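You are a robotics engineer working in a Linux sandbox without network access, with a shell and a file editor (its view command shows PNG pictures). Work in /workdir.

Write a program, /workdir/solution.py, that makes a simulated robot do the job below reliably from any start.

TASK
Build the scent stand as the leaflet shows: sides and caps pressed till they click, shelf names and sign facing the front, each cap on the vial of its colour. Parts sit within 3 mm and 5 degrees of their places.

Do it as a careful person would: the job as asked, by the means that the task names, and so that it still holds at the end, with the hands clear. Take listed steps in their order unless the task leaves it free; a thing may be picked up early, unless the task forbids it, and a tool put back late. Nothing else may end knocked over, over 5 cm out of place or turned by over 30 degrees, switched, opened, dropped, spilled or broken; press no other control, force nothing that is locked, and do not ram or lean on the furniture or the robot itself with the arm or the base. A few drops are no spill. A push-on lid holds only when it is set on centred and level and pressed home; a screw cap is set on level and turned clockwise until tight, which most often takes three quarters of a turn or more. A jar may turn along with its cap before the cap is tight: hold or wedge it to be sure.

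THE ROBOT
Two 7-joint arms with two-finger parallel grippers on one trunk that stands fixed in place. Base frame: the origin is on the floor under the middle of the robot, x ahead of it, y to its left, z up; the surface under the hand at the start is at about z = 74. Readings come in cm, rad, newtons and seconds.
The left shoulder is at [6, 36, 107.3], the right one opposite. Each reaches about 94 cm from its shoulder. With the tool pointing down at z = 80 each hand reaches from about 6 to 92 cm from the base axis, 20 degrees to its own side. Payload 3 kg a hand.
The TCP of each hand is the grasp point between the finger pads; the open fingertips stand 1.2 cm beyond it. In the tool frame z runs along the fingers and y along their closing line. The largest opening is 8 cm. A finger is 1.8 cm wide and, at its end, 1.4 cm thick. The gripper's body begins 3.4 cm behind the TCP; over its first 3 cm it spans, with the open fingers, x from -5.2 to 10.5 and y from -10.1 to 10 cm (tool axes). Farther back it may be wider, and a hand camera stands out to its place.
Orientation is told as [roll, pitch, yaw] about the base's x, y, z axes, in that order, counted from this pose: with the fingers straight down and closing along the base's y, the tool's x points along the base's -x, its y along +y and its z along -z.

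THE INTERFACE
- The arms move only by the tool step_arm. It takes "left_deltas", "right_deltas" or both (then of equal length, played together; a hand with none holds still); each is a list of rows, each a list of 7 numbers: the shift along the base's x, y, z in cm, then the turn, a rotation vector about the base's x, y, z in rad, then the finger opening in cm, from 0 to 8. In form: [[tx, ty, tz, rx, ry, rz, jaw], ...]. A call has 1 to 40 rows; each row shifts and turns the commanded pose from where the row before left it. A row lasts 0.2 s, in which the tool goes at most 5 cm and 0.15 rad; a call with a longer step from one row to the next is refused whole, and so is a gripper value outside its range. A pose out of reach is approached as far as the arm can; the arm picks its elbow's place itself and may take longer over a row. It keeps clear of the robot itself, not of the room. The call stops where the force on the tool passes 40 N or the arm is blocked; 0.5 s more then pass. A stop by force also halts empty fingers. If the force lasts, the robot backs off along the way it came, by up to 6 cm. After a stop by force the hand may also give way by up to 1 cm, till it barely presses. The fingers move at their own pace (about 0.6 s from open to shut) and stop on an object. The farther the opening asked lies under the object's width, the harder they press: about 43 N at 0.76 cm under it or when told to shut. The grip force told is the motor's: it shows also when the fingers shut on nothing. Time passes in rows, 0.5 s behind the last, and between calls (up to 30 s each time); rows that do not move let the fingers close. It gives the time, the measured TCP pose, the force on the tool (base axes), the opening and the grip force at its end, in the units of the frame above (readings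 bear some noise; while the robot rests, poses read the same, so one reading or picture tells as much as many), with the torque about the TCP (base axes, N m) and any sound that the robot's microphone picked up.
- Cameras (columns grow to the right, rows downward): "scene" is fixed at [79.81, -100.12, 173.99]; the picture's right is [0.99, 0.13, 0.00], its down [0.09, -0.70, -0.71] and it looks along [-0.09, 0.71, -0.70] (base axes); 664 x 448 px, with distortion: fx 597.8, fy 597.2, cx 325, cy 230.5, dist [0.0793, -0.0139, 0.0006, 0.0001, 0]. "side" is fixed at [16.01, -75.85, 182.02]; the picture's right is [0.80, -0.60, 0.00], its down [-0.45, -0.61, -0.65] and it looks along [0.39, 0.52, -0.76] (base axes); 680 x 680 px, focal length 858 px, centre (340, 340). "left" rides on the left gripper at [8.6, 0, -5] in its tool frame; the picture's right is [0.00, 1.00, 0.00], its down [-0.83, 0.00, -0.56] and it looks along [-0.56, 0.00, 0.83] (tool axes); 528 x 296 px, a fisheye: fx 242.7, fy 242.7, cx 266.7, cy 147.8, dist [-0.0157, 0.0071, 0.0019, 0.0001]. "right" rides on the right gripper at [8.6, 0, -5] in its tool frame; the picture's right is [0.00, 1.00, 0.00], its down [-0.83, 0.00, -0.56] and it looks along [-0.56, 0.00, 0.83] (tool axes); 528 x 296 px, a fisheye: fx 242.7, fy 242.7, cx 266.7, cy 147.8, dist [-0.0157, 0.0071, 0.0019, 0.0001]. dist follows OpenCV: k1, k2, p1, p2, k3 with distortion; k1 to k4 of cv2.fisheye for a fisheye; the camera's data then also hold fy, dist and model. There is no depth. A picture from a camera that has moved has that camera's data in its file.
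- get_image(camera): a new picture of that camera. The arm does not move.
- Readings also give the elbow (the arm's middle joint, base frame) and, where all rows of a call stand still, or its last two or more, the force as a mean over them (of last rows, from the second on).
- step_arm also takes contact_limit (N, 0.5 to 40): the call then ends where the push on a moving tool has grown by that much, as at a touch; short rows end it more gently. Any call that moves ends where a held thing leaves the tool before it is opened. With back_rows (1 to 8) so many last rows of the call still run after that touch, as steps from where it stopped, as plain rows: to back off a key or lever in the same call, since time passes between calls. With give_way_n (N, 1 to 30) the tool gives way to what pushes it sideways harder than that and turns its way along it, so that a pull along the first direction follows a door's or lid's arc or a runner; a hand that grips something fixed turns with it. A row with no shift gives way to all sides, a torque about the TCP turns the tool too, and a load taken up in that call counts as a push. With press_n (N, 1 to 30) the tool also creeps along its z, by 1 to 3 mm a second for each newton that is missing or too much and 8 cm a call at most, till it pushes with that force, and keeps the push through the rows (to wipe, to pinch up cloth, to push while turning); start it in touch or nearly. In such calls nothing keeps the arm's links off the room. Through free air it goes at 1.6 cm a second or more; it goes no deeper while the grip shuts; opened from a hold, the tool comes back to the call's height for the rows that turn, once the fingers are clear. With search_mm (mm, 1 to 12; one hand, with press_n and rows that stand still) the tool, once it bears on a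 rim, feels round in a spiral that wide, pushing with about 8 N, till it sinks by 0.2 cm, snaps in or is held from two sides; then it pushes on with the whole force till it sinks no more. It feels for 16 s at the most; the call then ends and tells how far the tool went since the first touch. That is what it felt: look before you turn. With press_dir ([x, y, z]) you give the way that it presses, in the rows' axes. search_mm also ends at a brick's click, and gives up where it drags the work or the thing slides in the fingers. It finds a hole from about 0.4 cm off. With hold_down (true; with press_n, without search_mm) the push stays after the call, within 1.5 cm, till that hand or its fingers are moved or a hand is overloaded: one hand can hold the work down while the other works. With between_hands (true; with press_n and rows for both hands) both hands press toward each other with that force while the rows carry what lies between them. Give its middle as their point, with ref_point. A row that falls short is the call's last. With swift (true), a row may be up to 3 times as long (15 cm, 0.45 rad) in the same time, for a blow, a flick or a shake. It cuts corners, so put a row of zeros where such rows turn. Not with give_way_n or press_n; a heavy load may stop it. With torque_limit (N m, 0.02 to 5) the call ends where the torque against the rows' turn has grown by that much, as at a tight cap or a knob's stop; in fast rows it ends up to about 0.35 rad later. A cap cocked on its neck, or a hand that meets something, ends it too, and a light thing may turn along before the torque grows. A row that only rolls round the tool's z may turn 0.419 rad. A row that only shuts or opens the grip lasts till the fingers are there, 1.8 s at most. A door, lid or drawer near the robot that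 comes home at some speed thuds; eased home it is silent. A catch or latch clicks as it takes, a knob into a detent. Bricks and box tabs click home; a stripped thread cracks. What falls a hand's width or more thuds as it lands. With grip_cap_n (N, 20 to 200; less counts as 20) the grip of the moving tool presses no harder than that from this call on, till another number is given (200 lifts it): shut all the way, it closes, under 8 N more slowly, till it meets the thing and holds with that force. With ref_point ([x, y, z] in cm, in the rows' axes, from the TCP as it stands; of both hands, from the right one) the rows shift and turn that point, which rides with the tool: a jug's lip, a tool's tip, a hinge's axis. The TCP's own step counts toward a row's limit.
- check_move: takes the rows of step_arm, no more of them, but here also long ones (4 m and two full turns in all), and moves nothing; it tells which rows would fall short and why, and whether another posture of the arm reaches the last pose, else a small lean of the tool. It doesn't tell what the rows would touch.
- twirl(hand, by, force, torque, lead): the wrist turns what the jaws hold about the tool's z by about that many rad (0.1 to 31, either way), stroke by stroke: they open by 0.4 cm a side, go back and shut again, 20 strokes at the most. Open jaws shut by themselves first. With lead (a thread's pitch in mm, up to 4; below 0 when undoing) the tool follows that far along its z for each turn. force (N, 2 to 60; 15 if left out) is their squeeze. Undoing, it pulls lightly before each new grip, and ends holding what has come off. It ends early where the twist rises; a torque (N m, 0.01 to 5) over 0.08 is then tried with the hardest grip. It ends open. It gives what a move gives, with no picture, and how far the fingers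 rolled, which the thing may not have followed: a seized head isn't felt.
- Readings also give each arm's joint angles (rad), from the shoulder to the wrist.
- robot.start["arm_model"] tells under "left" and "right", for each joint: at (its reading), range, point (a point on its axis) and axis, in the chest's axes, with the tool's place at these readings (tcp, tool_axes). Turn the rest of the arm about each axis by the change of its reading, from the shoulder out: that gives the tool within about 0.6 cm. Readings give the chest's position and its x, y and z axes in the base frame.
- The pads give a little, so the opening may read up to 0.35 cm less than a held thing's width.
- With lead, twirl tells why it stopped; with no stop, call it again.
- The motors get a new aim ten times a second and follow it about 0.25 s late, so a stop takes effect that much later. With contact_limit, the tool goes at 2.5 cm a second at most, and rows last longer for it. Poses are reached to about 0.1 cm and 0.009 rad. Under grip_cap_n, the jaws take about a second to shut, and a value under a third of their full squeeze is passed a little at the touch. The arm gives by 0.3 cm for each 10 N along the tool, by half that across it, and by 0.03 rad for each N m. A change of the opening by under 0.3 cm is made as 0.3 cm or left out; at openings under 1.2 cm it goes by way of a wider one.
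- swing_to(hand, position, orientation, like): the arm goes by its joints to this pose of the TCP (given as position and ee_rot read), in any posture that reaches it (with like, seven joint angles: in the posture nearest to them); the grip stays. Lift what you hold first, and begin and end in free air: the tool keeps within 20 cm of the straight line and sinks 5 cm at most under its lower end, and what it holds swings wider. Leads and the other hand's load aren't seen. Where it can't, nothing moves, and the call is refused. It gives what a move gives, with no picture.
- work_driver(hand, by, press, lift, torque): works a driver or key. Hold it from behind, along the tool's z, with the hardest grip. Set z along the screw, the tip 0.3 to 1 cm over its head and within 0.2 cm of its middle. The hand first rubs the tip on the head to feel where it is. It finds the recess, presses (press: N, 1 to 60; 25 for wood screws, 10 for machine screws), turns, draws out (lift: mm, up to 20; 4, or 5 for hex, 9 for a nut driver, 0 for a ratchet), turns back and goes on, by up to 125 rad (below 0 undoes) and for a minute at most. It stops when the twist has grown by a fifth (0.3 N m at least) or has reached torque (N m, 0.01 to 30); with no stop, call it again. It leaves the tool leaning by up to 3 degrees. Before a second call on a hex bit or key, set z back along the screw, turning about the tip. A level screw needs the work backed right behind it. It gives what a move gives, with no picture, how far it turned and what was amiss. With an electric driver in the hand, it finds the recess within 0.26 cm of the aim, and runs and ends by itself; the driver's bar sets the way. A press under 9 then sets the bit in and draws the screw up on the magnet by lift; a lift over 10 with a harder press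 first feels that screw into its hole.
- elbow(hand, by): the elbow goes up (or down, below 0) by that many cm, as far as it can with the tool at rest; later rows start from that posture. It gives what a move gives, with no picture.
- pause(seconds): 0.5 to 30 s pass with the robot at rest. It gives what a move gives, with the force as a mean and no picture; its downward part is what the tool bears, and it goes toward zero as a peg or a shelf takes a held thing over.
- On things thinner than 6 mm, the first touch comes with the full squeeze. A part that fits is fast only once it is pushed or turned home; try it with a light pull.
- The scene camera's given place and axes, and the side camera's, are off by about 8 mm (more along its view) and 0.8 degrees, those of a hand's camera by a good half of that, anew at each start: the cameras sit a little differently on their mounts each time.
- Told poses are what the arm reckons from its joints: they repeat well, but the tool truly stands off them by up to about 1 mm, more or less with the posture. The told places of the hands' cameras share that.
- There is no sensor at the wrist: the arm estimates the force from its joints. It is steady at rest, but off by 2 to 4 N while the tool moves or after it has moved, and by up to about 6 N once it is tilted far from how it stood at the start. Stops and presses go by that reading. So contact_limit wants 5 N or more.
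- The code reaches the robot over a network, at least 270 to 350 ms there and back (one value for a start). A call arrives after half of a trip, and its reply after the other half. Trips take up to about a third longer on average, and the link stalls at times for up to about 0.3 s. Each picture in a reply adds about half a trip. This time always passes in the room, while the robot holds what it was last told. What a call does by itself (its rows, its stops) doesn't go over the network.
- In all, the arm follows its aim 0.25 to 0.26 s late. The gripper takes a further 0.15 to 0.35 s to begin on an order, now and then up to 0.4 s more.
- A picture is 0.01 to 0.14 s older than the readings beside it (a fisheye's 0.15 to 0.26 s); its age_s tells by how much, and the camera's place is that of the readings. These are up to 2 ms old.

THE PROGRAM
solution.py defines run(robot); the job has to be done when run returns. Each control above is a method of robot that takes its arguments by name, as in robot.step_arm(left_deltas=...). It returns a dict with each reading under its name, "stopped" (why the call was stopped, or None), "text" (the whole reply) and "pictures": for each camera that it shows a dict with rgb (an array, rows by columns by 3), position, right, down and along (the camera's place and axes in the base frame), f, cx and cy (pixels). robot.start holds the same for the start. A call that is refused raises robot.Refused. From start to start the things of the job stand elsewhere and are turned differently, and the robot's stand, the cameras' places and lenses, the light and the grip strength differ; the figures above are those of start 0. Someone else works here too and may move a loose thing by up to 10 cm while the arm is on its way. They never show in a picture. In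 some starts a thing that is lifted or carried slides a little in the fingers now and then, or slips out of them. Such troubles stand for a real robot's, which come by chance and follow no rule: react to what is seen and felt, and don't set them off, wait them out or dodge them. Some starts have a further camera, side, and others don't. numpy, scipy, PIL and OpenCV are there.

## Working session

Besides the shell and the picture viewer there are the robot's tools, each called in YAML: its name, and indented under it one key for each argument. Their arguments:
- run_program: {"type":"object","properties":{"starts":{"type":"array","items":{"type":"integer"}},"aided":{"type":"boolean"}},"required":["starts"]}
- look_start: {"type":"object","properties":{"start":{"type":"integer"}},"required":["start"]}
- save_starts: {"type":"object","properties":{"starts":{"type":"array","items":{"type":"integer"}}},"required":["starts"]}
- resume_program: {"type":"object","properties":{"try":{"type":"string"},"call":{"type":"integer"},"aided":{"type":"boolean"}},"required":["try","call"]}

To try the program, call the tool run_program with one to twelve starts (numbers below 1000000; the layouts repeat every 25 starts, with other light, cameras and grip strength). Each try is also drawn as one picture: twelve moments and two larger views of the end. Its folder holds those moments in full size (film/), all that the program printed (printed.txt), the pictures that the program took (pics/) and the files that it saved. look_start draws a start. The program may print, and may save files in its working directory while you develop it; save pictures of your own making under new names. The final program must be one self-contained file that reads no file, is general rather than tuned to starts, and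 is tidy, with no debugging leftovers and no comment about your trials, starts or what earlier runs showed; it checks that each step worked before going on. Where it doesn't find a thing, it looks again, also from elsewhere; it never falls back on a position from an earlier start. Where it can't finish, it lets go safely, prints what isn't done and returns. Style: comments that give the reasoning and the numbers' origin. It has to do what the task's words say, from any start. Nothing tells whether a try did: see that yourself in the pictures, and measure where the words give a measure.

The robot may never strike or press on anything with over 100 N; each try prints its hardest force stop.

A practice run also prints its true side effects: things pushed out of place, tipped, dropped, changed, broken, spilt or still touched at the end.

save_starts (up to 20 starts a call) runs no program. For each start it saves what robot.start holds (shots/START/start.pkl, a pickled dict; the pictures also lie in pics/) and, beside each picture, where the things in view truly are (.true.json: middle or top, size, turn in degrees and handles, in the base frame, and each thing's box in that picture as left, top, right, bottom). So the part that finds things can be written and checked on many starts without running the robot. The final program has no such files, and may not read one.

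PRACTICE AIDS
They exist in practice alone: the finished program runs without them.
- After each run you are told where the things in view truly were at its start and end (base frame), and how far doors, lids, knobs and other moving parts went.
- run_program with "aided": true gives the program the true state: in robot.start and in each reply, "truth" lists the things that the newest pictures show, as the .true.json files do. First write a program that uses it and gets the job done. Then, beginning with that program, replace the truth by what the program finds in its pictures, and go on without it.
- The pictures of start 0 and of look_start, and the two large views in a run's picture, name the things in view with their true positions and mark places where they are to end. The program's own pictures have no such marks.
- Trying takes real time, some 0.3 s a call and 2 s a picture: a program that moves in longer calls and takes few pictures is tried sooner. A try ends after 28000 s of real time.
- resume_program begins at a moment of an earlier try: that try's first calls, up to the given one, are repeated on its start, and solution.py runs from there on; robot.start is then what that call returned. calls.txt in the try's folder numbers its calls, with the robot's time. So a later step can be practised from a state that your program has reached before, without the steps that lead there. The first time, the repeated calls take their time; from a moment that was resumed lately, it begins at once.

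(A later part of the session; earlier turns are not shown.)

```bash
cd /workdir && cat src/10_geometry.py src/20_parts.py src/25_gripper.py
```

```text
import copy
import itertools
from collections import Counter, namedtuple
from contextlib import suppress
from functools import cache, cached_property

import cv2
import numpy as np
from scipy import ndimage
from scipy.spatial import cKDTree
from scipy.spatial.transform import Rotation

# ---------------------------------------------------------------------------
# Poses: 4 x 4 matrices, lengths in cm
# ---------------------------------------------------------------------------

UP = np.array([0.0, 0.0, 1.0])
TABLE = 74.0  # height of the table top, as the robot's description gives it
FINGERS_DOWN = np.diag([-1.0, 1.0, -1.0])  # tool axes at roll = pitch = yaw = 0


def pose(place=(0, 0, 0), axes=np.eye(3)):
    matrix = np.eye(4)
    matrix[:3, :3], matrix[:3, 3] = axes, place
    return matrix


def inverse(matrix):
    return pose(-matrix[:3, 3] @ matrix[:3, :3], matrix[:3, :3].T)


def apply(matrix, points):
    return np.asarray(points) @ matrix[:3, :3].T + matrix[:3, 3]


def shifted(matrix, by):
    return pose(matrix[:3, 3] + by, matrix[:3, :3])


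def backed(tool, by):
    """A tool's pose, drawn back along its fingers."""
    return shifted(tool, -by * tool[:3, 2])


def turn(vector):
    """Rotation matrix of a rotation vector (rad)."""
    return cv2.Rodrigues(np.asarray(vector, float))[0]


def turn_between(start, end):
    """Rotation vector, in the base's axes, that takes one pose's axes to another's."""
    return Rotation.from_matrix(end[:3, :3] @ start[:3, :3].T).as_rotvec()


def about(axis, degrees):
    return turn(np.eye(3)['xyz'.index(axis)] * np.radians(degrees))


def heading_of(vector):
    return np.degrees(np.arctan2(vector[1], vector[0]))


def swing_between(start, end):
    """Rotation vector of the least turn that takes one direction to another."""
    axis = np.cross(start, end)
    return unit(axis) * np.arctan2(np.linalg.norm(axis), start @ end)


def tilt_of(directions):
    """Degrees from straight up."""
    return np.degrees(np.arccos(np.clip(directions[..., 2], -1, 1)))


def carried(frames, points):
    """Points given in a frame, for each of an array of frames."""
    return np.float32(points) @ np.float32(frames[:, :3, :3]).transpose(0, 2, 1) + np.float32(frames[:, None, :3, 3])


def unit(vectors):
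    return vectors / (np.linalg.norm(vectors, axis=-1, keepdims=True) + 1e-12)


def tool_axes(heading, lean=0.0):
    """Tool axes whose camera looks toward `heading`, the fingers leaning that way by `lean`.

    The fingers always close level.  A positive lean lowers the hand camera, a negative one raises it.
    """
    return about('z', heading) @ about('y', -lean) @ FINGERS_DOWN


def best_of(options):
    """Of pairs of a merit and something, the best; (0, None) if there is none."""
    return max(options, key=lambda option: option[0], default=(0, None))


def spaced(low, high, step):
    """Evenly spaced numbers from low to high, ends included, at most `step` apart."""
    return np.linspace(low, high, max(2, int(np.ceil((high - low) / step - 1e-9)) + 1))


def lattice(low, high, step):
    """Evenly spaced points that fill a box; it may be flat."""
    return np.array(list(itertools.product(*(spaced(a, b, step) if b > a else [a] for a, b in zip(low, high)))))


def box_distance(points, low, high):
    """Signed distance of points from a box that lies along the axes."""
    excess = np.maximum(np.asarray(low) - points, points - np.asarray(high))
    return np.linalg.norm(np.maximum(excess, 0), axis=-1) + np.minimum(excess.max(axis=-1), 0)


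# ---------------------------------------------------------------------------
# The kit: shapes of its parts and what the leaflet asks for
# ---------------------------------------------------------------------------

# What tells a part's front from its back: on the face with this normal, the points `ink` differ from
# the points `blank`, in the direction `colour` of (log red/green, log blue/green, log brightness).
Mark = namedtuple('Mark', 'normal ink blank colour')
BRIGHTER = np.array([0.0, 0.0, 1.0])


class Shape:
    """A part in its own frame: solids (to hide and to hit things), visible edges and coloured skin."""

    EDGE_STEP = 0.4  # spacing of edge samples: about 3 px from the usual viewing distance
    SKIN_STEP = 0.6  # spacing of skin samples: finer than the thinnest piece of the gripper

    def __init__(self, kind, tone):
        self.kind, self.tone = kind, tone
        self.mark = None  # only where the outline does not show the front
        self.boxes, self.rods, self.hulls, self.edges, self.faces = [], [], [], [], []

    def line(self, start, end):
        start, end = np.array(start, float), np.array(end, float)
        length = np.linalg.norm(end - start)
        inset = min(0.3, 0.3 * length)  # corners are rounded and blurred
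        along = spaced(inset, length - inset, self.EDGE_STEP)[:, None]
        self.edges.append((start + along * unit(end - start), unit(end - start) + 0 * along))

    def loop(self, corners):
        for start, end in zip(corners, corners[1:] + corners[:1]):
            self.line(start, end)

    def rectangle(self, x, half_x, half_y, z):
        self.loop([(x + i * half_x, j * half_y, z) for i, j in ((-1, -1), (1, -1), (1, 1), (-1, 1))])

    def ring(self, x, y, radius, z):
        angle = np.linspace(0, 2 * np.pi, max(12, int(20 * radius)), endpoint=False)
        cos, sin = np.cos(angle), np.sin(angle)
        self.edges.append((np.c_[x + radius * cos, y + radius * sin, z + 0 * cos], np.c_[-sin, cos, 0 * cos]))

    def block(self, half_x, half_y, height):
        """A box that stands on z = 0, with all its edges."""
        self.box((-half_x, -half_y, 0), (half_x, half_y, height))
        self.rectangle(0, half_x, half_y, 0)
        self.rectangle(0, half_x, half_y, height)
        for x, y in itertools.product((-half_x, half_x), (-half_y, half_y)):
            self.line((x, y, 0), (x, y, height))

    def box(self, low, high):
        self.boxes.append((np.array(low, float), np.array(high, float)))
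        self.hulls.append(np.array(list(itertools.product(*np.linspace(low, high, 3).T))))
        for axis, (sign, level) in itertools.product(range(3), ((-1, low), (1, high))):
            points = lattice(*(np.where(np.arange(3) == axis, level, end) for end in (low, high)), self.SKIN_STEP)
            self.faces.append((points, sign * np.eye(3)[axis] + 0 * points, None))

    def rod(self, x, y, radius, bottom, top, tone=None, top_tone=None):
        """A cylinder along z; its outline depends on the view, so it has no fixed edges."""
        self.rods.append((x, y, radius, bottom, top))
        angle = np.linspace(0, 2 * np.pi, max(6, int(12 * radius)), endpoint=False)
        outward = np.c_[np.cos(angle), np.sin(angle), 0 * angle]
        self.hulls.append(np.vstack([(x, y, z) + radius * outward for z in (bottom, top)]))
        for z in spaced(bottom, top, self.SKIN_STEP):
            self.faces.append(((x, y, z) + radius * outward, outward, tone))
        disc = np.vstack([np.zeros((1, 3))] + [r * outward for r in spaced(0, radius, self.SKIN_STEP)[1:-1]])
        self.faces.append(((x, y, top) + disc, UP + 0 * disc, top_tone))
        self.faces.append(((x, y, bottom) + disc, 0 * disc - UP, top_tone))

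    def finish(self):
        self.edge_points = np.vstack([points for points, _ in self.edges])
        self.edge_tangents = np.vstack([tangents for _, tangents in self.edges])
        self.edge_numbers = np.concatenate([[k] * len(points) for k, (points, _) in enumerate(self.edges)])
        skin = np.vstack([points for points, _, _ in self.faces])
        normals = np.vstack([normals for _, normals, _ in self.faces])
        tones = np.concatenate([[tone or self.tone] * len(points) for points, _, tone in self.faces])
        outside = self.distance(skin + 0.05 * normals) > 0
        self.skin, self.normals, self.tones = skin[outside], normals[outside], tones[outside]
        self.low, self.high = self.skin.min(axis=0), self.skin.max(axis=0)
        self.middle = (self.low + self.high) / 2
        self.radius = np.linalg.norm(self.high - self.middle)
        return self

    def distance(self, points):
        """Signed distance of points from the solid."""
        distances = [box_distance(points, low, high) for low, high in self.boxes]
        for x, y, radius, bottom, top in self.rods:
            radial = np.stack([np.hypot(points[..., 0] - x, points[..., 1] - y), points[..., 2]], axis=-1)
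            distances.append(box_distance(radial, (-radius, bottom), (radius, top)))
        return np.min(distances, axis=0)

    def outline(self, eye):
        """Edge samples seen from `eye` (in this frame): points, tangents and the number of each edge."""
        points, tangents, numbers = [self.edge_points], [self.edge_tangents], [self.edge_numbers]
        for k, (x, y, radius, bottom, top) in enumerate(self.rods):
            toward = np.arctan2(eye[1] - y, eye[0] - x)
            spread = np.arccos(min(1.0, radius / (np.hypot(eye[0] - x, eye[1] - y) + 1e-9)))
            heights = spaced(bottom + 0.25, top - 0.25, self.EDGE_STEP)[:, None]
            for j, angle in enumerate((toward - spread, toward + spread)):
                points.append((x + radius * np.cos(angle), y + radius * np.sin(angle), 0) + heights * UP)
                tangents.append(UP + 0 * heights)
                numbers.append(np.full(len(heights), len(self.edges) + 2 * k + j))
        return np.vstack(points), np.vstack(tangents), np.concatenate(numbers)

    def hides(self, eye, points, shrink=0.03):
        """Which of the sight lines from `eye` to the points pass through the solid."""
        rays = points - eye + 1e-9
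        hidden = np.zeros(len(points), bool)
        for low, high in self.boxes:
            first, second = (low + shrink - eye) / rays, (high - shrink - eye) / rays
            enter, leave = np.minimum(first, second).max(axis=1), np.maximum(first, second).min(axis=1)
            hidden |= np.maximum(enter, 0) < np.minimum(leave, 1)
        for x, y, radius, bottom, top in self.rods:
            offset = eye[:2] - (x, y)
            square = (rays[:, :2] ** 2).sum(axis=1)
            nearest = -(rays[:, :2] @ offset) / square
            half = np.sqrt(np.maximum(nearest ** 2 - (offset @ offset - (radius - shrink) ** 2) / square, 0))
            first, second = (bottom + shrink - eye[2]) / rays[:, 2], (top - shrink - eye[2]) / rays[:, 2]
            enter = np.maximum(nearest - half, np.minimum(first, second))
            leave = np.minimum(nearest + half, np.maximum(first, second))
            hidden |= np.maximum(enter, 0) < np.minimum(leave, 1)
        return hidden


# Sizes of the kit in cm, measured on its parts.  Every part's frame has x to the right and y to the
# back, as seen from the stand's front, and its origin in the middle of the face that it stands on.
FRONT = np.array([0.0, -1.0, 0.0])
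PLANK = 1.8            # thickness of the board and the shelves
SIDE_X = 8.5           # the slots, and so the sides and all pegs, stand this far from the middle
TENON = 1.0            # a side's tenon reaches this far into its slot
STEP_FRONTS = (-8.7, -3.5, 1.7, 6.9)  # three steps and the post
STEP_TOPS = (1.85, 4.85, 7.85, 13.6)
PEG_YS = (-6.1, -0.9, 4.3, 7.8)
PEG = 1.2              # height of a peg
POCKET_X, POCKET_RADIUS, POCKET_DEPTH = 4.0, 1.6, 1.0
VIAL_HEIGHT = 5.9
CAP_HEIGHT = 1.8
CAP_OVERLAP = 1.35     # a cap that is home reaches this far down the neck
RACK_HEIGHT, RACK_SLOTS = 1.6, (-3.0, 3.0)

# The leaflet, from the lowest shelf in front to the highest: the shelf, its left vial, its right vial.
LEAFLET = (('brown', 'orange', 'blue'), ('pink', 'red', 'purple'), ('cream', 'yellow', 'green'))


def board_shape():
    shape = Shape('board', 'brown')
    shape.block(10.95, 9.45, PLANK)  # 22 x 19 less the bevel
    for x in (-SIDE_X, SIDE_X):
        shape.rectangle(x, 0.7, 4.12, PLANK)
    shape.loop([(-2.15, -5.95, PLANK), (2.15, -5.95, PLANK), (0, -8.4, PLANK)])  # the arrow at the front
    arrow = lattice((-0.7, -7.2, PLANK), (0.7, -6.4, PLANK), 0.2)
    shape.mark = Mark(UP, arrow, np.vstack([arrow + (x, 0, 0) for x in (-4, 4)]), BRIGHTER)
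    return shape.finish()


def add_side(shape, x=0.0, z=0.0):
    """A stepped side with its shoulder at height z."""
    profile = [(STEP_FRONTS[0], z)]
    for front, back, height, peg_y in zip(STEP_FRONTS, STEP_FRONTS[1:] + (8.7,), STEP_TOPS, PEG_YS):
        top = z + height
        shape.box((x - 0.6, front, z), (x + 0.6, back, top))
        shape.rod(x, peg_y, 0.37, top, top + PEG)
        shape.ring(x, peg_y, 0.37, top + PEG)
        profile += [(front, top), (back, top)]
    profile.append((8.7, z))
    shape.box((x - 0.6, -4, z - TENON), (x + 0.6, 4, z))
    for face in (x - 0.6, x + 0.6):
        shape.loop([(face, *corner) for corner in profile + [(4, z), (4, z - TENON), (-4, z - TENON), (-4, z)]])
    for corner in profile:
        shape.line((x - 0.6, *corner), (x + 0.6, *corner))


def side_shape():
    shape = Shape('side', 'beech')
    add_side(shape)
    return shape.finish()


def rack_shape(loaded=False):
    shape = Shape('rack', 'beech')
    shape.block(5.45, 6.0, RACK_HEIGHT)
    for x in RACK_SLOTS if loaded else ():
        add_side(shape, x, RACK_HEIGHT)
    return shape.finish()


def shelf_shape(colour, left_scent, right_scent):
    shape = Shape('shelf', colour)
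    shape.block(10.97, 2.39, PLANK)
    swatch = lattice((-8.8, -2.4, 0.7), (-7.6, -2.4, 1.1), 0.2)  # each name has its vial's colour beside it
    shape.mark = Mark(FRONT, swatch, swatch * (-1, 1, 1), unit(hue_of(left_scent) - hue_of(right_scent)))
    for sign in (-1, 1):
        shape.ring(sign * SIDE_X, 0, 0.43, PLANK)
        shape.ring(sign * SIDE_X, 0, 0.43, 0)
        shape.ring(sign * POCKET_X, 0, POCKET_RADIUS, PLANK)
    return shape.finish()


def sign_shape():
    shape = Shape('sign', 'black')
    shape.block(10.96, 0.89, 4.2)
    # The title is shorter than the line under it, so these patches also tell if the sign is upside down.
    title, beside = (lattice((left, -0.9, 2.6), (right, -0.9, 3.2), 0.2) for left, right in ((-3.6, 3.6), (4.6, 7.4)))
    shape.mark = Mark(FRONT, title, np.vstack([beside, beside * (-1, 1, 1)]), BRIGHTER)
    return shape.finish()


def vial_shape(colour):
    shape = Shape('vial', colour)
    shape.rod(0, 0, 1.5, 0, 4.5, colour, 'glass')
    shape.rod(0, 0, 0.9, 4.5, VIAL_HEIGHT - 0.03, 'glass', 'cream')
    for z in (0.08, 0.48, 4.36):  # the bevelled foot, and the label's edges
        shape.ring(0, 0, 1.5, z)
    shape.ring(0, 0, 0.73, VIAL_HEIGHT)  # the white stopper
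    return shape.finish()


def cap_shape(colour):
    shape = Shape('cap', colour)
    shape.rod(0, 0, 1.33, 0, CAP_HEIGHT - 0.08)  # the top's rim is bevelled
    shape.ring(0, 0, 1.3, CAP_HEIGHT - 0.06)
    shape.ring(0, 0, 1.33, 0.05)
    shape.ring(0, 0, 1.0, 0)
    circle = np.array([about('z', angle)[0] for angle in range(0, 360, 15)])
    shape.mark = Mark(-UP, 0.7 * circle, 1.14 * circle, -BRIGHTER)  # the hollow is darker than its rim
    return shape.finish()


# The turns that bring each face of a box down.
FACES = np.array([about('x', angle) for angle in (0, 90, 180, 270)] + [about('y', 90), about('y', 270)])


def resting(shape, axes):
    """The pose in which a shape, turned as by `axes`, settles on the table, with its middle over the origin."""
    down = -axes[2]
    face = np.sign(down) * (np.abs(down) == np.abs(down).max())
    if not shape.boxes and abs(down[2]) < 0.7:
        face = unit(down * (1, 1, 0))
    axes = turn(swing_between(axes @ face, -UP)) @ axes
    return pose(np.r_[-axes[:2] @ shape.middle, TABLE - (shape.skin @ axes[2]).min()], axes)


class Thing:
    """A part of the kit, with all that is known about where it is and where it belongs.

    It belongs at `seat`, in the frame of the first of its `bearers`, and slides into that by `depth`.
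    """

    def __init__(self, name, shape, bearers=(), seat=(0, 0, 0), depth=0.0):
        self.name, self.shape, self.kind = name, shape, shape.kind
        self.bearers, self.seat, self.depth = list(bearers), pose(seat), depth
        self.round = not shape.boxes
        self.clicks = self.kind in ('side', 'cap')
        self.pose = None
        self.mounted = False
        self.pushes = 0      # how often it was pushed with the fingertips since it was put in
        self.jammed = False  # whether such a push has left it standing proud

    @property
    def middle(self):
        return apply(self.pose, self.shape.middle)

    @property
    def upright(self):
        return tilt_of(self.pose[:3, 2]) < 8  # more than a fit is off by

    @property
    def home(self):
        bearer = self.bearers[0]
        return (bearer.pose if bearer.mounted else bearer.home) @ self.seat

    def gap_to(self, other_pose):
        """How far any point of it is from where another pose has it; a round thing may be spun."""
        points = self.shape.skin * ((0, 0, 1) if self.round else 1)
        return np.linalg.norm(apply(self.pose, points) - apply(other_pose, points), axis=1).max()

    def at(self, other_pose):
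        """A stand-in for this thing at another pose, to plan with."""
        twin = copy.copy(self)
        twin.pose = other_pose
        return twin


def make_kit():
    """The board, and the other parts in the order of the leaflet's steps."""
    board = Thing('board', board_shape())
    board.mounted = True
    sides = [Thing(f'{hand} side', side_shape(), [board], (x, 0, PLANK), TENON)
             for hand, x in (('left', -SIDE_X), ('right', SIDE_X))]
    shelves, vials, caps = [], [], []
    for (colour, *scents), y, z in zip(LEAFLET, PEG_YS, STEP_TOPS):
        shelves.append(Thing(f'{colour} shelf', shelf_shape(colour, *scents), [board] + sides, (0, y, PLANK + z), PEG))
        for scent, x in zip(scents, (-POCKET_X, POCKET_X)):
            vials.append(Thing(f'{scent} vial', vial_shape(scent), shelves[-1:], (x, 0, PLANK - POCKET_DEPTH), POCKET_DEPTH))
            caps.append(Thing(f'{scent} cap', cap_shape(scent), vials[-1:], (0, 0, VIAL_HEIGHT - CAP_OVERLAP), CAP_OVERLAP))
    sign = Thing('sign', sign_shape(), [board] + sides, (0, PEG_YS[-1], PLANK + STEP_TOPS[-1]), PEG)
    return board, sides + shelves + [sign] + vials + caps


# ---------------------------------------------------------------------------
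# The gripper's shape (from the robot's description and its own pictures), and how it can hold each part
# ---------------------------------------------------------------------------

FINGERTIP = 1.2  # beyond the TCP


def finger_boxes(opening):
    """Both fingers, in the tool frame: the slim end, then the shank that thickens outward."""
    inner = opening / 2
    pieces = ((0.9, 1.4, -0.6, FINGERTIP), (1.0, 2.0, -1.5, -0.6), (1.1, 2.6, -3.4, -1.5))
    return [((-half_width, y, back), (half_width, y + thickness, front))
            for half_width, thickness, back, front in pieces for y in (inner, -inner - thickness)]


BODY_BOXES = (((-2.2, -10.3, -6.0), (2.2, 10.3, -3.4)),    # the body widens toward the wrist
              ((-3.2, -10.3, -11.0), (3.2, 10.3, -6.0)),
              ((-5.4, -2.0, -8.6), (0, 2.0, -4.6)),        # the box on its back
              ((7.4, -1.5, -8.5), (11.4, 1.5, -4.9)),      # the camera
              ((0, -1.5, -10.5), (10.5, 1.5, -7.0)),       # the camera's stalk
              ((-4.6, -4.6, -24.0), (4.6, 4.6, -11.0)))    # flange and last link
# In the forearm's frame: the wrist's housing, the cheek that passes it on one side, and the forearm proper.
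FOREARM_BOXES = (((-5, -5, -5), (5, 3, 5)), ((-22, 3, -5), (5, 13, 5)), ((-36, -5.5, -5.5), (-18, 5.5, 5.5)))


def surface(boxes, step):
    """Points on the faces of boxes."""
    grids = [lattice(low, high, step) for low, high in boxes]
    return np.vstack([grid[box_distance(grid, *box) > -1e-6] for grid, box in zip(grids, boxes)])


@cache
def finger_points(opening):
    return surface(finger_boxes(opening), 0.7)


BODY_POINTS = np.vstack([surface(BODY_BOXES[:-1], 1.1), surface(BODY_BOXES[-1:], 2.5)])
FOREARM_POINTS = surface(FOREARM_BOXES, 2.5)

# The tool's pose in the part's frame; the opening to come in with; the part's width there; and
# how good a grip it is, 0 being the best.
Grip = namedtuple('Grip', 'tool opening width flaw')
PLAY = 1.3  # the fingers come in opened this much wider than the part

# Where a part can be held: a point between the pads, the part's axis along which they close, its width there,
# how far beyond the TCP that point may lie (the fingertips must stay off the table), and the flaw.
SITES = {
    # Best is the third step: it is over the tenon, so a press does not tip the side, and near the middle of its weight.
    # The second step and the post leave the arm more freedom.  A fallen side is taken by an edge or a corner.
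    'side': [((0, 2.7, 6.8), 'x', 1.2, (0,), 0), ((0, -2.4, 3.8), 'x', 1.2, (0,), 0.45), ((0, 7.8, 12.4), 'x', 1.2, (0,), 0.7),
             ((0, -2.4, 1.925), 'z', 5.85, (0.8, 1.1), 0.8), ((0, 7.8, 10.5), 'y', 1.8, (0.8, 1.1), 0.9),
             ((0, -7.6, 0.925), 'z', 1.85, (0.8, 1.1), 1.2)] + [((0, y, 0.9), 'x', 1.2, (0,), 1.0) for y in (-7.5, 0, 7.5)],
    'shelf': [((x, 0, 0.9), axis, width, backs, (x / 7) ** 2) for x in (-6.8, -3.4, 0, 3.4, 6.8)
              for axis, width, backs in (('y', 4.8, (0.55, 0.75, 0.95, 1.15)), ('z', 1.8, (0,))) if axis == 'y' or abs(x) != 3.4],
    'sign': [((x, 0, z), 'y', 1.8, (0,), 0.15 * (z - 2.4) + (x / 7) ** 2) for x in (-6, -3, 0, 3, 6) for z in (2.4, 3.0, 3.6)]
            + [((x, 0, 2.1), 'z', 4.2, (0.55, 0.85), (x / 7) ** 2) for x in (-6, -3, 0, 3, 6)],
    'vial': [((0, 0, z), 'y', 3.0, (back,), 0.15 * abs(z - 3) + 0.4 * (z < 2)) for z, back in ((3, 0.2), (3.3, 0.3), (3.5, 0.5), (1.2, 0.2))]
            + [((0, 0, VIAL_HEIGHT / 2), 'z', VIAL_HEIGHT, (0.2,), 1.0)],
    'cap': [((0, 0, 0.9), 'y', 2.7, (0.5, 0.65, 0.8, 0.95), 0), ((0, 0, 0.9), 'z', CAP_HEIGHT, (0.2,), 1.0)]
           + [((0, 0, z), 'y', 2.7, (0.95,), 0.5) for z in (0.45, 1.35)]}
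CLOSING_ALONG = {'x': tool_axes(90), 'y': tool_axes(0), 'z': about('x', 90) @ tool_axes(0)}


@cache
def plain_grips(shape):
    """Grips at the SITES from all round, but for those in which the gripper would run into the part."""
    grips = []
    for point, axis, width, backs, flaw in SITES[shape.kind]:
        rolls = (0, 180) if shape.boxes or axis == 'z' else (0,)  # across a round part, its own spin gives the other
        for back, lean, roll in itertools.product(backs, range(-180, 180, 5), rolls):
            axes = CLOSING_ALONG[axis] @ about('y', lean) @ about('z', roll)
            grip = Grip(pose(point - back * axes[:, 2], axes), width + PLAY, width, flaw + 0.5 * (back - backs[0]))
            if shape.distance(apply(grip.tool, np.vstack([finger_points(grip.opening), BODY_POINTS[::3]]))).min() > 0.25:
                grips.append(grip)
    return grips


def pocket_grips(shape, leans, ends):
    """A shelf can be pinched from pocket to pocket, which needs no room beside it and lets the tool lean out
    to a far one; or, less firmly, from a pocket to one of its `ends`."""
    wall = np.sqrt(POCKET_RADIUS ** 2 - 0.9 ** 2)  # where a finger's two corners meet a pocket's wall
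    inner, outer, end = POCKET_X - wall, POCKET_X + wall, shape.high[0]
    pinches = [(0, 2 * inner, 0.3)] + [(sign * (outer + end) / 2, end - outer, 1.2) for sign in ends]
    grips = []
    for (x, width, flaw), heading, lean in itertools.product(pinches, (90, -90), leans):
        axes = tool_axes(heading, lean)
        corner = np.array([x, 0, PLANK - POCKET_DEPTH + 0.15])  # the fingers' lowest corner just clears the floor
        tcp = corner + (0.9 * abs(axes[2, 0]) - 0.45 * axes[2, 2]) * UP - (FINGERTIP - 0.45) * axes[:, 2]
        grips.append(Grip(pose(tcp, axes), width + 1.2, width, flaw + (lean / 35) ** 2))
    return grips


def grips_for(thing):
    """Leaning by over 20 degrees, a finger has only one corner in a pocket: a squeeze would drive it up the wall."""
    pockets = thing.kind == 'shelf' and thing.upright
    return plain_grips(thing.shape) + (pocket_grips(thing.shape, range(-20, 21, 4), (-1, 1)) if pockets else [])


def hooks_for(shelf):
    """Without a squeeze, that one corner is enough to slide a shelf over the table."""
    return pocket_grips(shelf.shape, range(-40, 41, 4), ())


def pushes_for(thing):
    """Shut fingertips on a cap's top, or on the peg that stands over the middle of a side's tenon."""
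    point = np.array([0, PEG_YS[1], STEP_TOPS[1] + PEG]) if thing.kind == 'side' else CAP_HEIGHT * UP
    return [Grip(pose(point - FINGERTIP * axes[:, 2], axes), 0, 0, 0)
            for axes in (tool_axes(heading, lean) for heading in (0, 90, 180, 270) for lean in range(-20, 21, 5))]
```

```bash
cd /workdir && cat src/50_arm.py src/60_planner.py
```

```text
# ---------------------------------------------------------------------------
# The arms
# ---------------------------------------------------------------------------

class Trouble(Exception):
    """A step did not work; the message says how."""


class Link:
    """The robot, with its latest readings."""

    def __init__(self, robot):
        self.robot = robot
        self.readings = robot.start
        self.clicks = 0  # how many replies have told of one

    def call(self, control, **arguments):
        try:
            self.readings = getattr(self.robot, control)(**arguments)
        except self.robot.Refused as refusal:
            raise Trouble(f'the robot refused a move ({refusal})')
        self.clicks += any(line.startswith('heard') and 'snap' in line for line in self.readings['text'].splitlines())
        return self.readings


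# The distance from shoulder to wrist (cm); the tool's roll on the last joint (rad); how far the tool is bent
# under the forearm (0 to 1); and the forearm's frame: at the wrist, x along it, y along the wrist's hinge.
Posture = namedtuple('Posture', 'span roll crook forearm')


class Arm:
    """One arm: what it can reach, and straight moves of its tool."""

    ROW_SHIFT, ROW_TURN = 4.5, 0.14  # per row; the robot allows 5 cm and 0.15 rad
    ROWS = 40                        # per call
    STRAY, SWAY = 1.1, 0.25          # rad; how far aside the elbow may get on a long way, and once it was lifted
    TOUCH = 7.0                      # N; the force estimate is off by up to 4 N while the arm moves

    def __init__(self, link, side):
        self.link, self.side = link, side
        self.sign = 1 if side == 'left' else -1
        # High above the table and beyond the other hand's reach.  Nearer the trunk the upper arm would lean
        # back, and coming forward from there the shoulder may wind up against its stop.
        self.parking = pose((58, 68 * self.sign, 112), tool_axes(0))
        self.aim, self.jaw = self.pose, 8.0  # as last commanded
        self.load = self.hold = self.grip = None  # what the hand holds, its pose in the tool frame, and the Grip
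        self.strained = False                # whether a push has left the commanded pose off the tool's
        start = link.robot.start
        picture = start['pictures'][side]
        axes = Rotation.from_matrix(np.c_[picture['right'], picture['down'], picture['along']]).as_matrix()
        self.told_mount = inverse(self.pose) @ pose(picture['position'], axes)
        self.sight = unit(self.told_mount[:3, 2] - 0.1 * self.told_mount[:3, 1])  # a little away from the fingers
        self.mount = np.eye(4)  # where the camera truly sits, seen from its told place
        model = start['arm_model'][side]
        points, axes = np.array(model['point']), np.array(model['axis'])
        self.usual_joints = model['at']
        self.shoulder = points[0] + start['chest position']
        self.upper = np.linalg.norm(points[3] - points[0])
        self.fore = np.linalg.norm(points[4] - points[3])
        # The forearm's roll axis passes the elbow at an angle.
        self.fore_skew = np.arccos(abs(unit(points[4] - points[3]) @ axes[4]))
        told = np.array(model['tool_axes'])
        hand = told @ (np.array(model['tcp']) - points[4])  # from the wrist to the TCP, in tool axes
        self.hand_length, self.hand_offset = hand[2], np.hypot(*hand[:2])
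        # The roll is the angle, about the tool's z, from the wrist's offset to the tool's -x.
        roll = np.arctan2(hand[1], -hand[0])
        sense = np.sign(axes[6] @ told[2])
        self.roll_range = np.sort(roll + sense * (np.array(model['range'][6]) - model['at'][6]))

    def reading(self, name):
        return self.link.readings[f'{self.side}_{name}']

    @property
    def pose(self):
        return pose(self.reading('position'), Rotation.from_euler('xyz', self.reading('ee_rot')).as_matrix() @ FINGERS_DOWN)

    def posture(self, poses, swivel=0.0):
        """The posture for each of an array of tool poses, with the elbow up, or swung aside by `swivel` (rad)."""
        x, y, z, tcp = (poses[..., :3, k] for k in range(4))
        along = unit(tcp - self.shoulder) - 0.3 * UP
        for _ in range(6):  # the wrist's place and the forearm's direction depend on each other
            offset = unit(along - z * (along * z).sum(axis=-1, keepdims=True))
            wrist = tcp - self.hand_length * z - self.hand_offset * offset
            span = np.linalg.norm(wrist - self.shoulder, axis=-1, keepdims=True)
            outward = (wrist - self.shoulder) / span
            upward = unit(UP - outward * outward[..., 2:])
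            upward = upward * np.cos(swivel) + np.cross(upward, outward) * np.sin(swivel)
            droop = np.arccos(np.clip((span ** 2 + self.fore ** 2 - self.upper ** 2) / (2 * span * self.fore), -1, 1))
            along = outward * np.cos(droop + self.fore_skew) - upward * np.sin(droop + self.fore_skew)
        roll = np.arctan2((offset * y).sum(axis=-1), -(offset * x).sum(axis=-1))
        middle = self.roll_range.mean()
        roll = middle + (roll - middle + np.pi) % (2 * np.pi) - np.pi
        beside = np.cross(upward, outward)
        crook = (z * np.cross(beside, along)).sum(axis=-1) + 0.4 * np.abs((z * beside).sum(axis=-1))
        hinge, forearm = unit(np.cross(along, z)), poses.copy()
        forearm[..., :3, :] = np.stack([along, hinge, np.cross(along, hinge), wrist], axis=-1)
        return Posture(span[..., 0], roll, crook, forearm)

    def forearm_points(self, poses, swivel):
        """Points of the forearm for each of an array of tool poses, with the elbow up and to either side."""
        return np.hstack([carried(self.posture(poses, aside).forearm, FOREARM_POINTS) for aside in (-swivel, 0, swivel)])

    def ease(self, poses):
        """How well each tool pose is within the arm's range: below 0 it is not, from 1 on with ease."""
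        posture = self.posture(poses)
        to_stop = np.minimum(posture.roll - self.roll_range[0], self.roll_range[1] - posture.roll)
        to_other = np.min([np.linalg.norm((own - other * np.array([1, -1, 1]))[..., :2], axis=-1)
                           for own in (poses[..., :3, 3], posture.forearm[..., :3, 3])
                           for other in (self.shoulder, self.parking[:3, 3])], axis=0)
        return np.min([(self.upper + self.fore - posture.span - 0.6) / 3,  # a stretched arm is neither accurate nor fast
                       (posture.span - 27) / 8,                            # nor can it fold up further
                       (to_stop - 0.1) / 0.3,
                       (to_other - 27) / 3,                                # two half grippers, and the robot's own margin
                       (posture.crook - 0.2) / 0.2], axis=0)               # a wrist that gets straight flips over

    def way(self, start, end):
        """Poses along the straight way between two, as a function of the fraction gone, and the turn on it.

        The tool rolls the way round that keeps the last joint off its stops.
        """
        swing = swing_between(start[:3, 2], end[:3, 2])
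        rest = (turn(swing) @ start[:3, :3]).T @ end[:3, :3]
        spin = np.arctan2(rest[1, 0], rest[0, 0])

        def at(fraction):
            axes = turn(swing * fraction) @ start[:3, :3] @ turn(UP * spin * fraction)
            return pose(start[:3, 3] + fraction * (end[:3, 3] - start[:3, 3]), axes)

        rolls = self.posture(np.array([at(fraction) for fraction in np.linspace(0, 1, 9)])).roll
        spin += rolls[-1] - np.unwrap(rolls)[-1]
        return at, np.hypot(np.linalg.norm(swing), spin)

    def rows_to(self, waypoints, pace):
        """Rows that take the commanded pose through the waypoints, easing in and out."""
        legs, start = [], self.aim
        for end in waypoints:
            at, angle = self.way(start, end)
            length = np.linalg.norm(end[:3, 3] - start[:3, 3])
            if length > 0.02 or angle > 0.001:
                legs.append((at, max(length / (pace * self.ROW_SHIFT), angle / self.ROW_TURN)))
                start = end
        poses = [self.aim]
        for at, length in legs:
            count = int(np.ceil(length)) + (length > 2)
            weights = np.ones(count)
            if length > 2:
                weights[[0, -1]] = 0.5
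            poses += [at(fraction) for fraction in np.cumsum(weights) / weights.sum()]
        return [[*(end[:3, 3] - start[:3, 3]), *turn_between(start, end), self.jaw]
                for start, end in zip(poses, poses[1:])], poses[1:]

    def step(self, rows, **options):
        rows = [[float(value) for value in row] for row in rows]
        reply = self.link.call('step_arm', **{self.side + '_deltas': rows}, **options)
        if reply['stopped']:
            self.aim = self.pose
        return reply

    def go(self, *waypoints, pace=1.0, **options):
        """Move through the waypoints; return why the robot stopped short, or None."""
        rows, poses = self.rows_to(waypoints, pace)
        for first in range(0, len(rows), self.ROWS):
            stopped = self.step(rows[first:first + self.ROWS], **options)['stopped']
            if stopped:
                return stopped
            self.aim = poses[min(first + self.ROWS, len(rows)) - 1]
            # Out of reach is no stop to the robot.  A light touch bends the arm by less than this.
            if np.linalg.norm(self.pose[:3, 3] - self.aim[:3, 3]) > 0.8 or np.linalg.norm(turn_between(self.aim, self.pose)) > 0.07:
                self.aim, self.strained = self.pose, True
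                return 'fell short'
        return None

    def feel(self, goal):
        """Move till the tool touches something.  At 1.3 cm/s the jolt of a hard touch stays well under 40 N."""
        self.go(goal, pace=0.06, contact_limit=self.TOUCH)

    def take_bearings(self):
        """In free air the tool is where it was told to be, so its reading corrects what the rows have summed up.

        A single reading is off by the 0.1 cm and 0.009 rad to which poses are reached: it counts by half.
        """
        shift, swing = self.pose[:3, 3] - self.aim[:3, 3], turn_between(self.aim, self.pose)
        share = 0.5 if np.linalg.norm(shift) < 0.2 and np.linalg.norm(swing) < 0.015 else 1
        self.aim = pose(self.aim[:3, 3] + share * shift, turn(share * swing) @ self.aim[:3, :3])

    def check_load(self, stopped=False):
        """Fingers that shut further than the pads give have lost their load, or caught it where it is thinner."""
        if stopped:  # they may not have had the time yet
            self.set_jaw(0)
        if self.reading('opening') < self.grip.width - 0.8:
            thing, self.grip = self.load, self.grip._replace(width=self.set_jaw(0))
            if self.grip.width > 0.4:
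                raise Trouble(f'the {thing.name} has shifted in the fingers')
            self.load = None
            raise Trouble(f'the {thing.name} slipped out of the fingers')

    def set_jaw(self, *openings):
        """Bring the fingers to each opening in turn, and give the one that they come to."""
        self.jaw = openings[-1]
        self.step([[0] * 6 + [opening] for opening in openings])
        return self.reading('opening')

    def press(self, force, rows, **options):
        """Push straight down with a force (N) for some rows."""
        self.strained = True
        self.step([[0] * 6 + [self.jaw]] * rows, press_n=force, press_dir=[0, 0, -1], **options)

    def swing(self, goal, like):
        """Go by the joints, in the posture nearest to the joint angles `like`."""
        angles = Rotation.from_matrix(goal[:3, :3] @ FINGERS_DOWN).as_euler('xyz')
        stopped = self.link.call('swing_to', hand=self.side, position=goal[:3, 3].tolist(),
                                 orientation=angles.tolist(), like=list(like))['stopped']
        self.aim, self.strained = self.pose if stopped else goal, False

    def relax(self):
        """A push leaves the commanded pose up to 2 cm beyond the tool's: command the pose that it has."""
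        if self.strained:
            self.swing(shifted(self.pose, 0.1 * UP), self.reading('joint angles'))

    def lift_elbow(self):
        """Rows leave the elbow wherever the joints have least to do, but the plans count on it being up."""
        beside = unit(np.cross(UP, self.posture(self.aim).forearm[:3, 3] - self.shoulder))
        if abs((self.reading('elbow') - self.shoulder) @ beside) > 5:  # cm; at a usual span, this is the SWAY
            with suppress(Trouble):
                self.link.call('elbow', hand=self.side, by=self.upper)

    def way_out(self, tool):
        """Poses that draw the tool away from the other hand: back, and then off to its own side."""
        return np.array([shifted(backed(tool, 10), (0, self.sign * aside, 0)) for aside in (0, 5, 10, 15, 20)])

    def looking(self, eye, heading, lean):
        """The tool pose that puts the hand camera at `eye`."""
        axes = tool_axes(heading, lean)
        return pose(eye - axes @ self.told_mount[:3, 3], axes)


# ---------------------------------------------------------------------------
# Planning: which hand takes a part how, and the way there
# ---------------------------------------------------------------------------

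class Relief:
    """The height of the highest thing over each spot.  What clears it can also come straight down."""

    STEP = 0.2
    TILE = lattice((-0.3, -0.3, 0), (0.3, 0.3, 0), 1)  # fills the space between skin samples

    def __init__(self, room, things):
        size = np.round((AREA[1] - AREA[0]) / self.STEP).astype(int) + 1
        heights = np.zeros(size, np.float32)
        solids = []
        for thing in things:
            if np.abs(thing.pose[2, :3]).max() > 0.99:
                solids += [apply(thing.pose, corners) for corners in thing.shape.hulls]
            else:  # it slopes
                solids += list(apply(thing.pose, thing.shape.skin)[:, None] + self.TILE)
        for solid in sorted(solids, key=lambda solid: solid[:, 2].max()):
            outline = np.round((solid[:, :2] - AREA[0]) / self.STEP).astype(np.int32)[:, ::-1]
            cv2.fillConvexPoly(heights, cv2.convexHull(outline), float(solid[:, 2].max()))
        clutter = cv2.resize(np.float32(room.clutter), tuple(size[::-1]), interpolation=cv2.INTER_NEAREST)
        self.grown = {0: np.maximum(heights, clutter * (clutter > TABLE))}

    def cells(self, points):
        cells = np.clip(((points[..., :2] - AREA[0]) / self.STEP + 0.5).astype(int), 0, np.array(self.grown[0].shape) - 1)
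        return cells[..., 0], cells[..., 1]

    def shortfall(self, points, margin):
        """How far each set of points must rise to keep `margin` beside things and half of it above them."""
        if margin not in self.grown:
            width = 2 * int(np.ceil(margin / self.STEP - 0.3)) + 1
            disc = cv2.getStructuringElement(cv2.MORPH_ELLIPSE, (width, width))
            self.grown[margin] = cv2.dilate(self.grown[0], disc) + margin / 2
< truncated lines 272-307 >
...hich something went wrong

    def stances(self, thing, others, grips):
        spins = np.array([pose(axes=about('z', spin)) for spin in (range(0, 360, 15) if thing.round else [0])])
        tools = thing.pose @ spins @ np.array([grip.tool for grip in grips])[:, None]
        tilt = tilt_of(-tools[..., :3, 2])
        # The fingers close level, as far as the part lets them: a round one always does, to within half a spin.
        worth = (tilt < self.STEEPEST) & (np.abs(tools[..., 2, 1]) < (0.13 if thing.round else 0.63))
        eases, rooms = np.full((2, len(self.arms), *worth.shape), -1.0)
        for ease, arm in zip(eases, self.arms):
            ease[worth] = np.minimum(arm.ease(tools[worth]), arm.ease(tools[worth] + pose(5 * UP, np.zeros((3, 3)))))
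        worth &= eases.max(axis=0) > 0
        openings = np.array([grip.opening for grip in grips])[:, None]
        around, with_thing = Relief(self.room, others), Relief(self.room, others + [thing])
        for opening in np.unique(openings[worth.any(axis=1)]):
            these = worth & (openings == opening)
            fingers, body = carried(tools[these], finger_points(opening)), carried(tools[these], BODY_POINTS)
            share = np.minimum(around.room_for(fingers, self.FINGER_MARGINS), with_thing.room_for(body, self.BODY_MARGINS))
            rooms[:, these] = share * (fingers[..., 2].min(axis=1) > TABLE + 0.17) * (body[..., 2].min(axis=1) > TABLE + 0.3)
        for room, ease, arm in zip(rooms, eases, self.arms):
            these = (room > 0) & (ease > 0)
            forearm = arm.forearm_points(tools[these], arm.SWAY)
            share = with_thing.room_for(forearm, self.BODY_MARGINS) * (forearm[..., 2].min(axis=1) > TABLE + 1)
            room[these] = np.minimum(room[these], share)
        scores = np.minimum(np.minimum(eases, 1), rooms)
        merits = np.where(scores > 0, scores + 0.1 * np.minimum(eases, 2) + 0.1 * rooms - 0.3 * (tilt / 60) ** 2, -np.inf)
        for shunned in self.shunned:  # what is in the way there may be unknown, so another stance is tried first
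            merits -= 0.6 * ((np.linalg.norm((tools - shunned)[..., :2, 3], axis=-1) < 3)
                             & (np.linalg.norm((tools - shunned)[..., :3, :3], axis=(-2, -1)) < 0.7))
        best = (*np.indices(merits.shape[:2]), merits.argmax(axis=2))
        return Stances(tools[best[1:]], scores[best], merits[best])

    def join(self, grips, picks, places, goal):
        """The best plan in which one arm keeps one grip from pick to place, or None."""
        scores = np.minimum(picks.scores, places.scores)
        if scores.max(initial=0) <= 0:
            return None
        merits = scores + picks.merits + places.merits - [2 * grip.flaw for grip in grips]
        best = np.unravel_index(merits.argmax(), merits.shape)
        return Plan(scores[best], self.arms[best[0]], grips[best[1]], picks.tools[best], places.tools[best], goal)

    def homeward(self, thing, others):
        """A function that gives the best plan from any pose of a thing to its home; only firm grips will do."""
        grips = [grip for grip in grips_for(thing.at(thing.home)) if grip.flaw < 0.8]
        places = self.stances(thing.at(thing.home), others, grips)
        if places.scores.max() <= 0:
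            return lambda start: None
        grips, places = self.feasible(grips, places)
        return lambda start: self.join(grips, self.stances(thing.at(start), others, grips), places, thing.home)

    @staticmethod
    def feasible(grips, stances):
        kept = np.flatnonzero(stances.scores.max(axis=0) > 0)
        return [grips[k] for k in kept], Stances(*(values[:, kept] for values in stances))

    def picks(self, thing, others):
        """The grips with which a thing can be taken where it is, and their stances."""
        grips = grips_for(thing)
        return self.feasible(grips, self.stances(thing, others, grips))

    def holding(self, arm):
        """The same for a thing that an arm holds already.  The fingertips may touch down just before it does."""
        scores = np.array([[1 if other is arm else -np.inf] for other in self.arms])
        return [arm.grip._replace(tool=backed(inverse(arm.hold), 0.3))], Stances(np.array([[arm.aim]] * 2), scores, scores)

    def staging(self, thing, others, grips, picks, axes=np.eye(3), others_then=None):
        """The best plan to set a thing down on a free spot, resting as in `axes`; or None.

        With `others_then`, it must be able to go home from there among those things.
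        """
        rest = resting(thing.shape, axes)
        if not any(tilt_of(-rest[:3, :3] @ grip.tool[:3, 2]) < self.STEEPEST or thing.round for grip in grips):
            return None
        relief = Relief(self.room, others + (others_then or []) + [thing])
        yaws = [0] if thing.round and rest[2, 2] > 0.9 else range(0, 360, 45)
        spots = np.array([pose(spot, about('z', yaw)) @ rest for spot in plane(self.STAGE, 0, 2.5).reshape(-1, 3) for yaw in yaws])
        feet = carried(spots, thing.shape.skin[::7])
        free, open_air = (relief.distance_to(height)[relief.cells(feet)].min(axis=1) for height in (TABLE, TABLE + 5))
        inland = self.room.from_edge(feet).min(axis=1)
        fits = (free > 2) & (inland > 4)
        # Roomy spots first; then those from which it can't topple off the table, in front of the robot and near its home.
        cost = (np.linalg.norm(spots[:, :2, 3] - (thing.home[:2, 3] + (40, 0)) / 2, axis=1) / 4 - np.minimum(free, 5)
                - np.minimum(open_air, 12) / 2 - np.minimum(inland, 2 * thing.shape.high[2]) / 2)
        onward = others_then and self.homeward(thing, others_then)
        best = None
        for count, spot in enumerate(spots[fits][np.argsort(cost[fits])][:200:3]):
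            legs = [self.join(grips, picks, self.stances(thing.at(spot), others, grips), spot)]
            legs += [onward(spot)] if onward and legs[0] else []
            if all(legs) and (best is None or min(leg.score for leg in legs) > best.score):
                best = legs[0]._replace(score=min(leg.score for leg in legs))
            if best and best.score > 0.75 - 0.02 * count:  # the longer the search, the less is asked
                break
        return best

    def dragging(self, shelf, others):
        """A plan that slides a shelf by its pockets, up to 6 cm, to where it can be taken best; or None."""
        hooks, relief, options = hooks_for(shelf), Relief(self.room, others), []
        picks = self.stances(shelf, others, hooks)
        for heading in range(0, 360, 30):
            way = np.array([shifted(shelf.pose, by * about('z', heading)[:, 0]) for by in spaced(0.5, 6, 0.5)])
            free = np.minimum.accumulate(relief.shortfall(carried(way, shelf.shape.skin), 0.4) < 0)
            for goal in way[free][-1:]:
                plan = self.join(hooks, picks, self.stances(shelf.at(goal), others, hooks), goal)
                options += [(self.picks(shelf.at(goal), others)[1].merits.max(initial=0), plan)] if plan else []
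        merit, plan = best_of(options)
        return plan if merit > self.picks(shelf, others)[1].merits.max(initial=0) else None

    def over_open_table(self, arm, things):
        """A tool pose, pointing down, over the spot within an arm's reach that is farthest from everything."""
        relief, spots = Relief(self.room, things), plane(self.STAGE, TABLE + 10, 2.5).reshape(-1, 3)
        tools = np.array([pose(spot, FINGERS_DOWN) for spot in spots])
        usable = (arm.ease(tools) > 0.5) * (self.room.from_edge(spots) > 10)
        return tools[np.argmax(usable * relief.distance_to(TABLE)[relief.cells(spots)])]

    def hand_over(self, thing, grips, picks):
        """The best plan to pass a thing to the other hand so that this can stand it upright; or None."""
        if not grips:
            return None
        upright = resting(thing.shape, np.eye(3))
        seconds = [grip._replace(tool=pose(axes=about('z', spin)) @ grip.tool) for grip in plain_grips(thing.shape)
                   if tilt_of(-grip.tool[:3, 2]) < 41 and abs(grip.tool[2, 1]) < 0.1
                   and apply(upright @ grip.tool, finger_points(grip.opening))[:, 2].min() > TABLE + 0.2
                   and apply(upright @ grip.tool, BODY_POINTS)[:, 2].min() > TABLE + 1
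                   for spin in (range(0, 360, 15) if thing.round else [0])]
        firsts = np.argwhere(picks.scores > 0)
        tools = inverse(thing.pose) @ picks.tools[tuple(firsts.T)]
        facing = -tools[:, :3, 2] @ np.array([grip.tool[:3, 2] for grip in seconds]).T
        merits = ((picks.merits[tuple(firsts.T)] - [grips[k].flaw for k in firsts[:, 1]])[:, None]
                  - [grip.flaw + (tilt_of(-grip.tool[:3, 2]) / 60) ** 2 for grip in seconds] + np.minimum(facing, 0.6))
        pairs = np.argwhere(facing > 0.15)  # hands less than 100 degrees apart bring the forearms too near
        # Neighbouring pairs fail alike, so chance spreads the trials, the better pairs tending to come first.
        order = np.argsort(-merits[tuple(pairs.T)] - np.random.default_rng(0).gumbel(0, 0.12, len(pairs)))
        for first, second in pairs[order[:1500]]:
            (arm, index), grip = firsts[first], seconds[second]
            hands = (tools[first], grips[index]), (grip.tool, grip)
            if all(self.apart(*one, other[1], [backed(other[0], by) for by in (0, 2, 5, 10)]) for one, other in (hands, hands[::-1])):
                goal = self.meeting(thing, self.arms[::1 - 2 * arm], hands)
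                if goal is not None:
                    return Plan(picks.scores[arm, index], self.arms[arm], grips[index], picks.tools[arm, index],
                                goal @ tools[first], goal, grip)
        return None

    @staticmethod
    def apart(tool, grip, other_grip, other_tools):
        """Whether an open gripper, at each of `other_tools`, keeps clear of one that is shut with `grip` at `tool`."""
        frames = inverse(tool) @ np.array(other_tools)
        # Both arms are good to 0.1 cm; the bodies' shapes are known less well than the fingers'.
        for points, margin in ((finger_points(other_grip.opening), 0.3), (BODY_POINTS, 1.0)):
            points = carried(frames, points)
            if any(box_distance(points, *box).min() < max(margin, least)
                   for boxes, least in ((finger_boxes(grip.width), 0), (BODY_BOXES, 0.7)) for box in boxes):
                return False
        return True

    def meeting(self, thing, arms, hands):
        """The pose in which two arms best hold a thing between them, each coming from its own side; or None."""
        goals = np.tile(np.eye(4), (1500, 1, 1))
        goals[:, :3, :3] = Rotation.random(len(goals), 0).as_matrix()
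        goals[:, :3, 3] = self.MEETING - goals[:, :3, :3] @ thing.shape.middle
        merits = np.min([np.minimum(arm.ease(goals @ tool), -3 * arm.sign * (goals @ tool)[:, 1, 2] - 1)
                         for arm, (tool, _) in zip(arms, hands)], axis=0)
        for goal in goals[np.argsort(-merits)[:min(6, np.sum(merits > 0.4))]]:
            ways = [arm.way_out(goal @ tool) for arm, (tool, _) in zip(arms, hands)]
            if all(arm.ease(way).min() > 0.3 and self.apart(goal @ other[0], other[1], own[1], way)
                   for arm, way, own, other in zip(arms, ways, hands, hands[::-1])):
                return goal
        return None

    @staticmethod
    def bulk(arm, tools, load=np.zeros((0, 3)), opening=8.0):
        """Points of gripper, load and forearm, for each of an array of tool poses on the way."""
        return np.hstack([carried(tools, np.vstack([BODY_POINTS, finger_points(opening), load])),
                          arm.forearm_points(tools, arm.STRAY)])

    def route(self, arm, goal, things, load):
        """Waypoints that take the tool over everything to `goal`, or to as near above it as is clear.

        Where a leaning tool would straighten the wrist on the way, it is carried pointing down.
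        """
        relief, at, routes = Relief(self.room, things), arm.way(arm.aim, goal)[0], []
        for fractions in ((), (0.5,), (0.2, 0.8)):
            stops = [pose(tool[:3, 3], turn(swing_between(tool[:3, 2], -UP)) @ tool[:3, :3]) for tool in map(at, fractions)]
            waypoints, ease = [arm.aim], 0
            for stop in stops + [goal]:
                corners, tools = self.leg(arm, waypoints[-1], stop, relief, load)
                waypoints, ease = waypoints + corners, min(ease, arm.ease(tools).min())
            if ease > -0.1:
                return waypoints
            routes.append((ease - 0.1 * len(stops), waypoints))
        return max(routes, key=lambda route: route[0])[1]

    def leg(self, arm, start, end, relief, load):
        """The corners of a taut string over all that is in the way, and the poses along it."""
        tools = np.array(list(map(arm.way(start, end)[0], np.linspace(0, 1, 41))))
        points = self.bulk(arm, tools, load, arm.jaw)
        rise = np.maximum(relief.shortfall(points, self.TRAVEL_MARGIN), self.TRAVEL_FLOOR - points[..., 2].min(axis=1))
        heights = tools[:, 2, 3] + np.maximum(rise, 0)
        corners = [0]
        while corners[-1] < len(tools) - 1:
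            rest = heights[corners[-1] + 1:] - heights[corners[-1]]
            slopes = rest / np.arange(1, len(rest) + 1)
            corners.append(corners[-1] + 1 + np.flatnonzero(slopes > slopes.max() - 0.03)[-1])
        tools[:, 2, 3] = np.interp(range(len(tools)), corners, heights[corners])
        return list(tools[corners]), tools

    def viewpoint(self, points, things, arms, distances, normal, unlike):
        """The arm and tool pose that see some points best: near, unhidden, and face on to `normal`; or None.

        The view is kept apart from the earlier views in `unlike`.
        """
        middle, relief = points.mean(axis=0), Relief(self.room, things)
        best = 0, None
        for arm in arms:
            tools = np.array([arm.looking(middle - distance * tool_axes(heading, lean) @ arm.sight, heading, lean)
                              for heading in range(0, 360, 20) for lean in (-25, -10, 5, 20) for distance in distances])
            tools = tools[arm.ease(tools) > 0.5]
            bulk = self.bulk(arm, tools)
            for tool in tools[(relief.shortfall(bulk, self.TRAVEL_MARGIN) < 0) & (bulk[..., 2].min(axis=1) > self.TRAVEL_FLOOR)]:
                eye = apply(tool, arm.told_mount[:3, 3])
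                merit = (1 if normal is None else unit(eye - middle) @ normal) / np.linalg.norm(eye - middle)
                for view in unlike:
                    merit *= min(1, np.linalg.norm(turn_between(view.tool, tool)) / 1.8 + 0.05)
                if merit > best[0]:
                    merit *= 0.05 + 0.95 * unhidden(eye, points, things).mean() ** 2
                    best = max(best, (merit, (arm, tool)), key=lambda option: option[0])
        return best[1]
```

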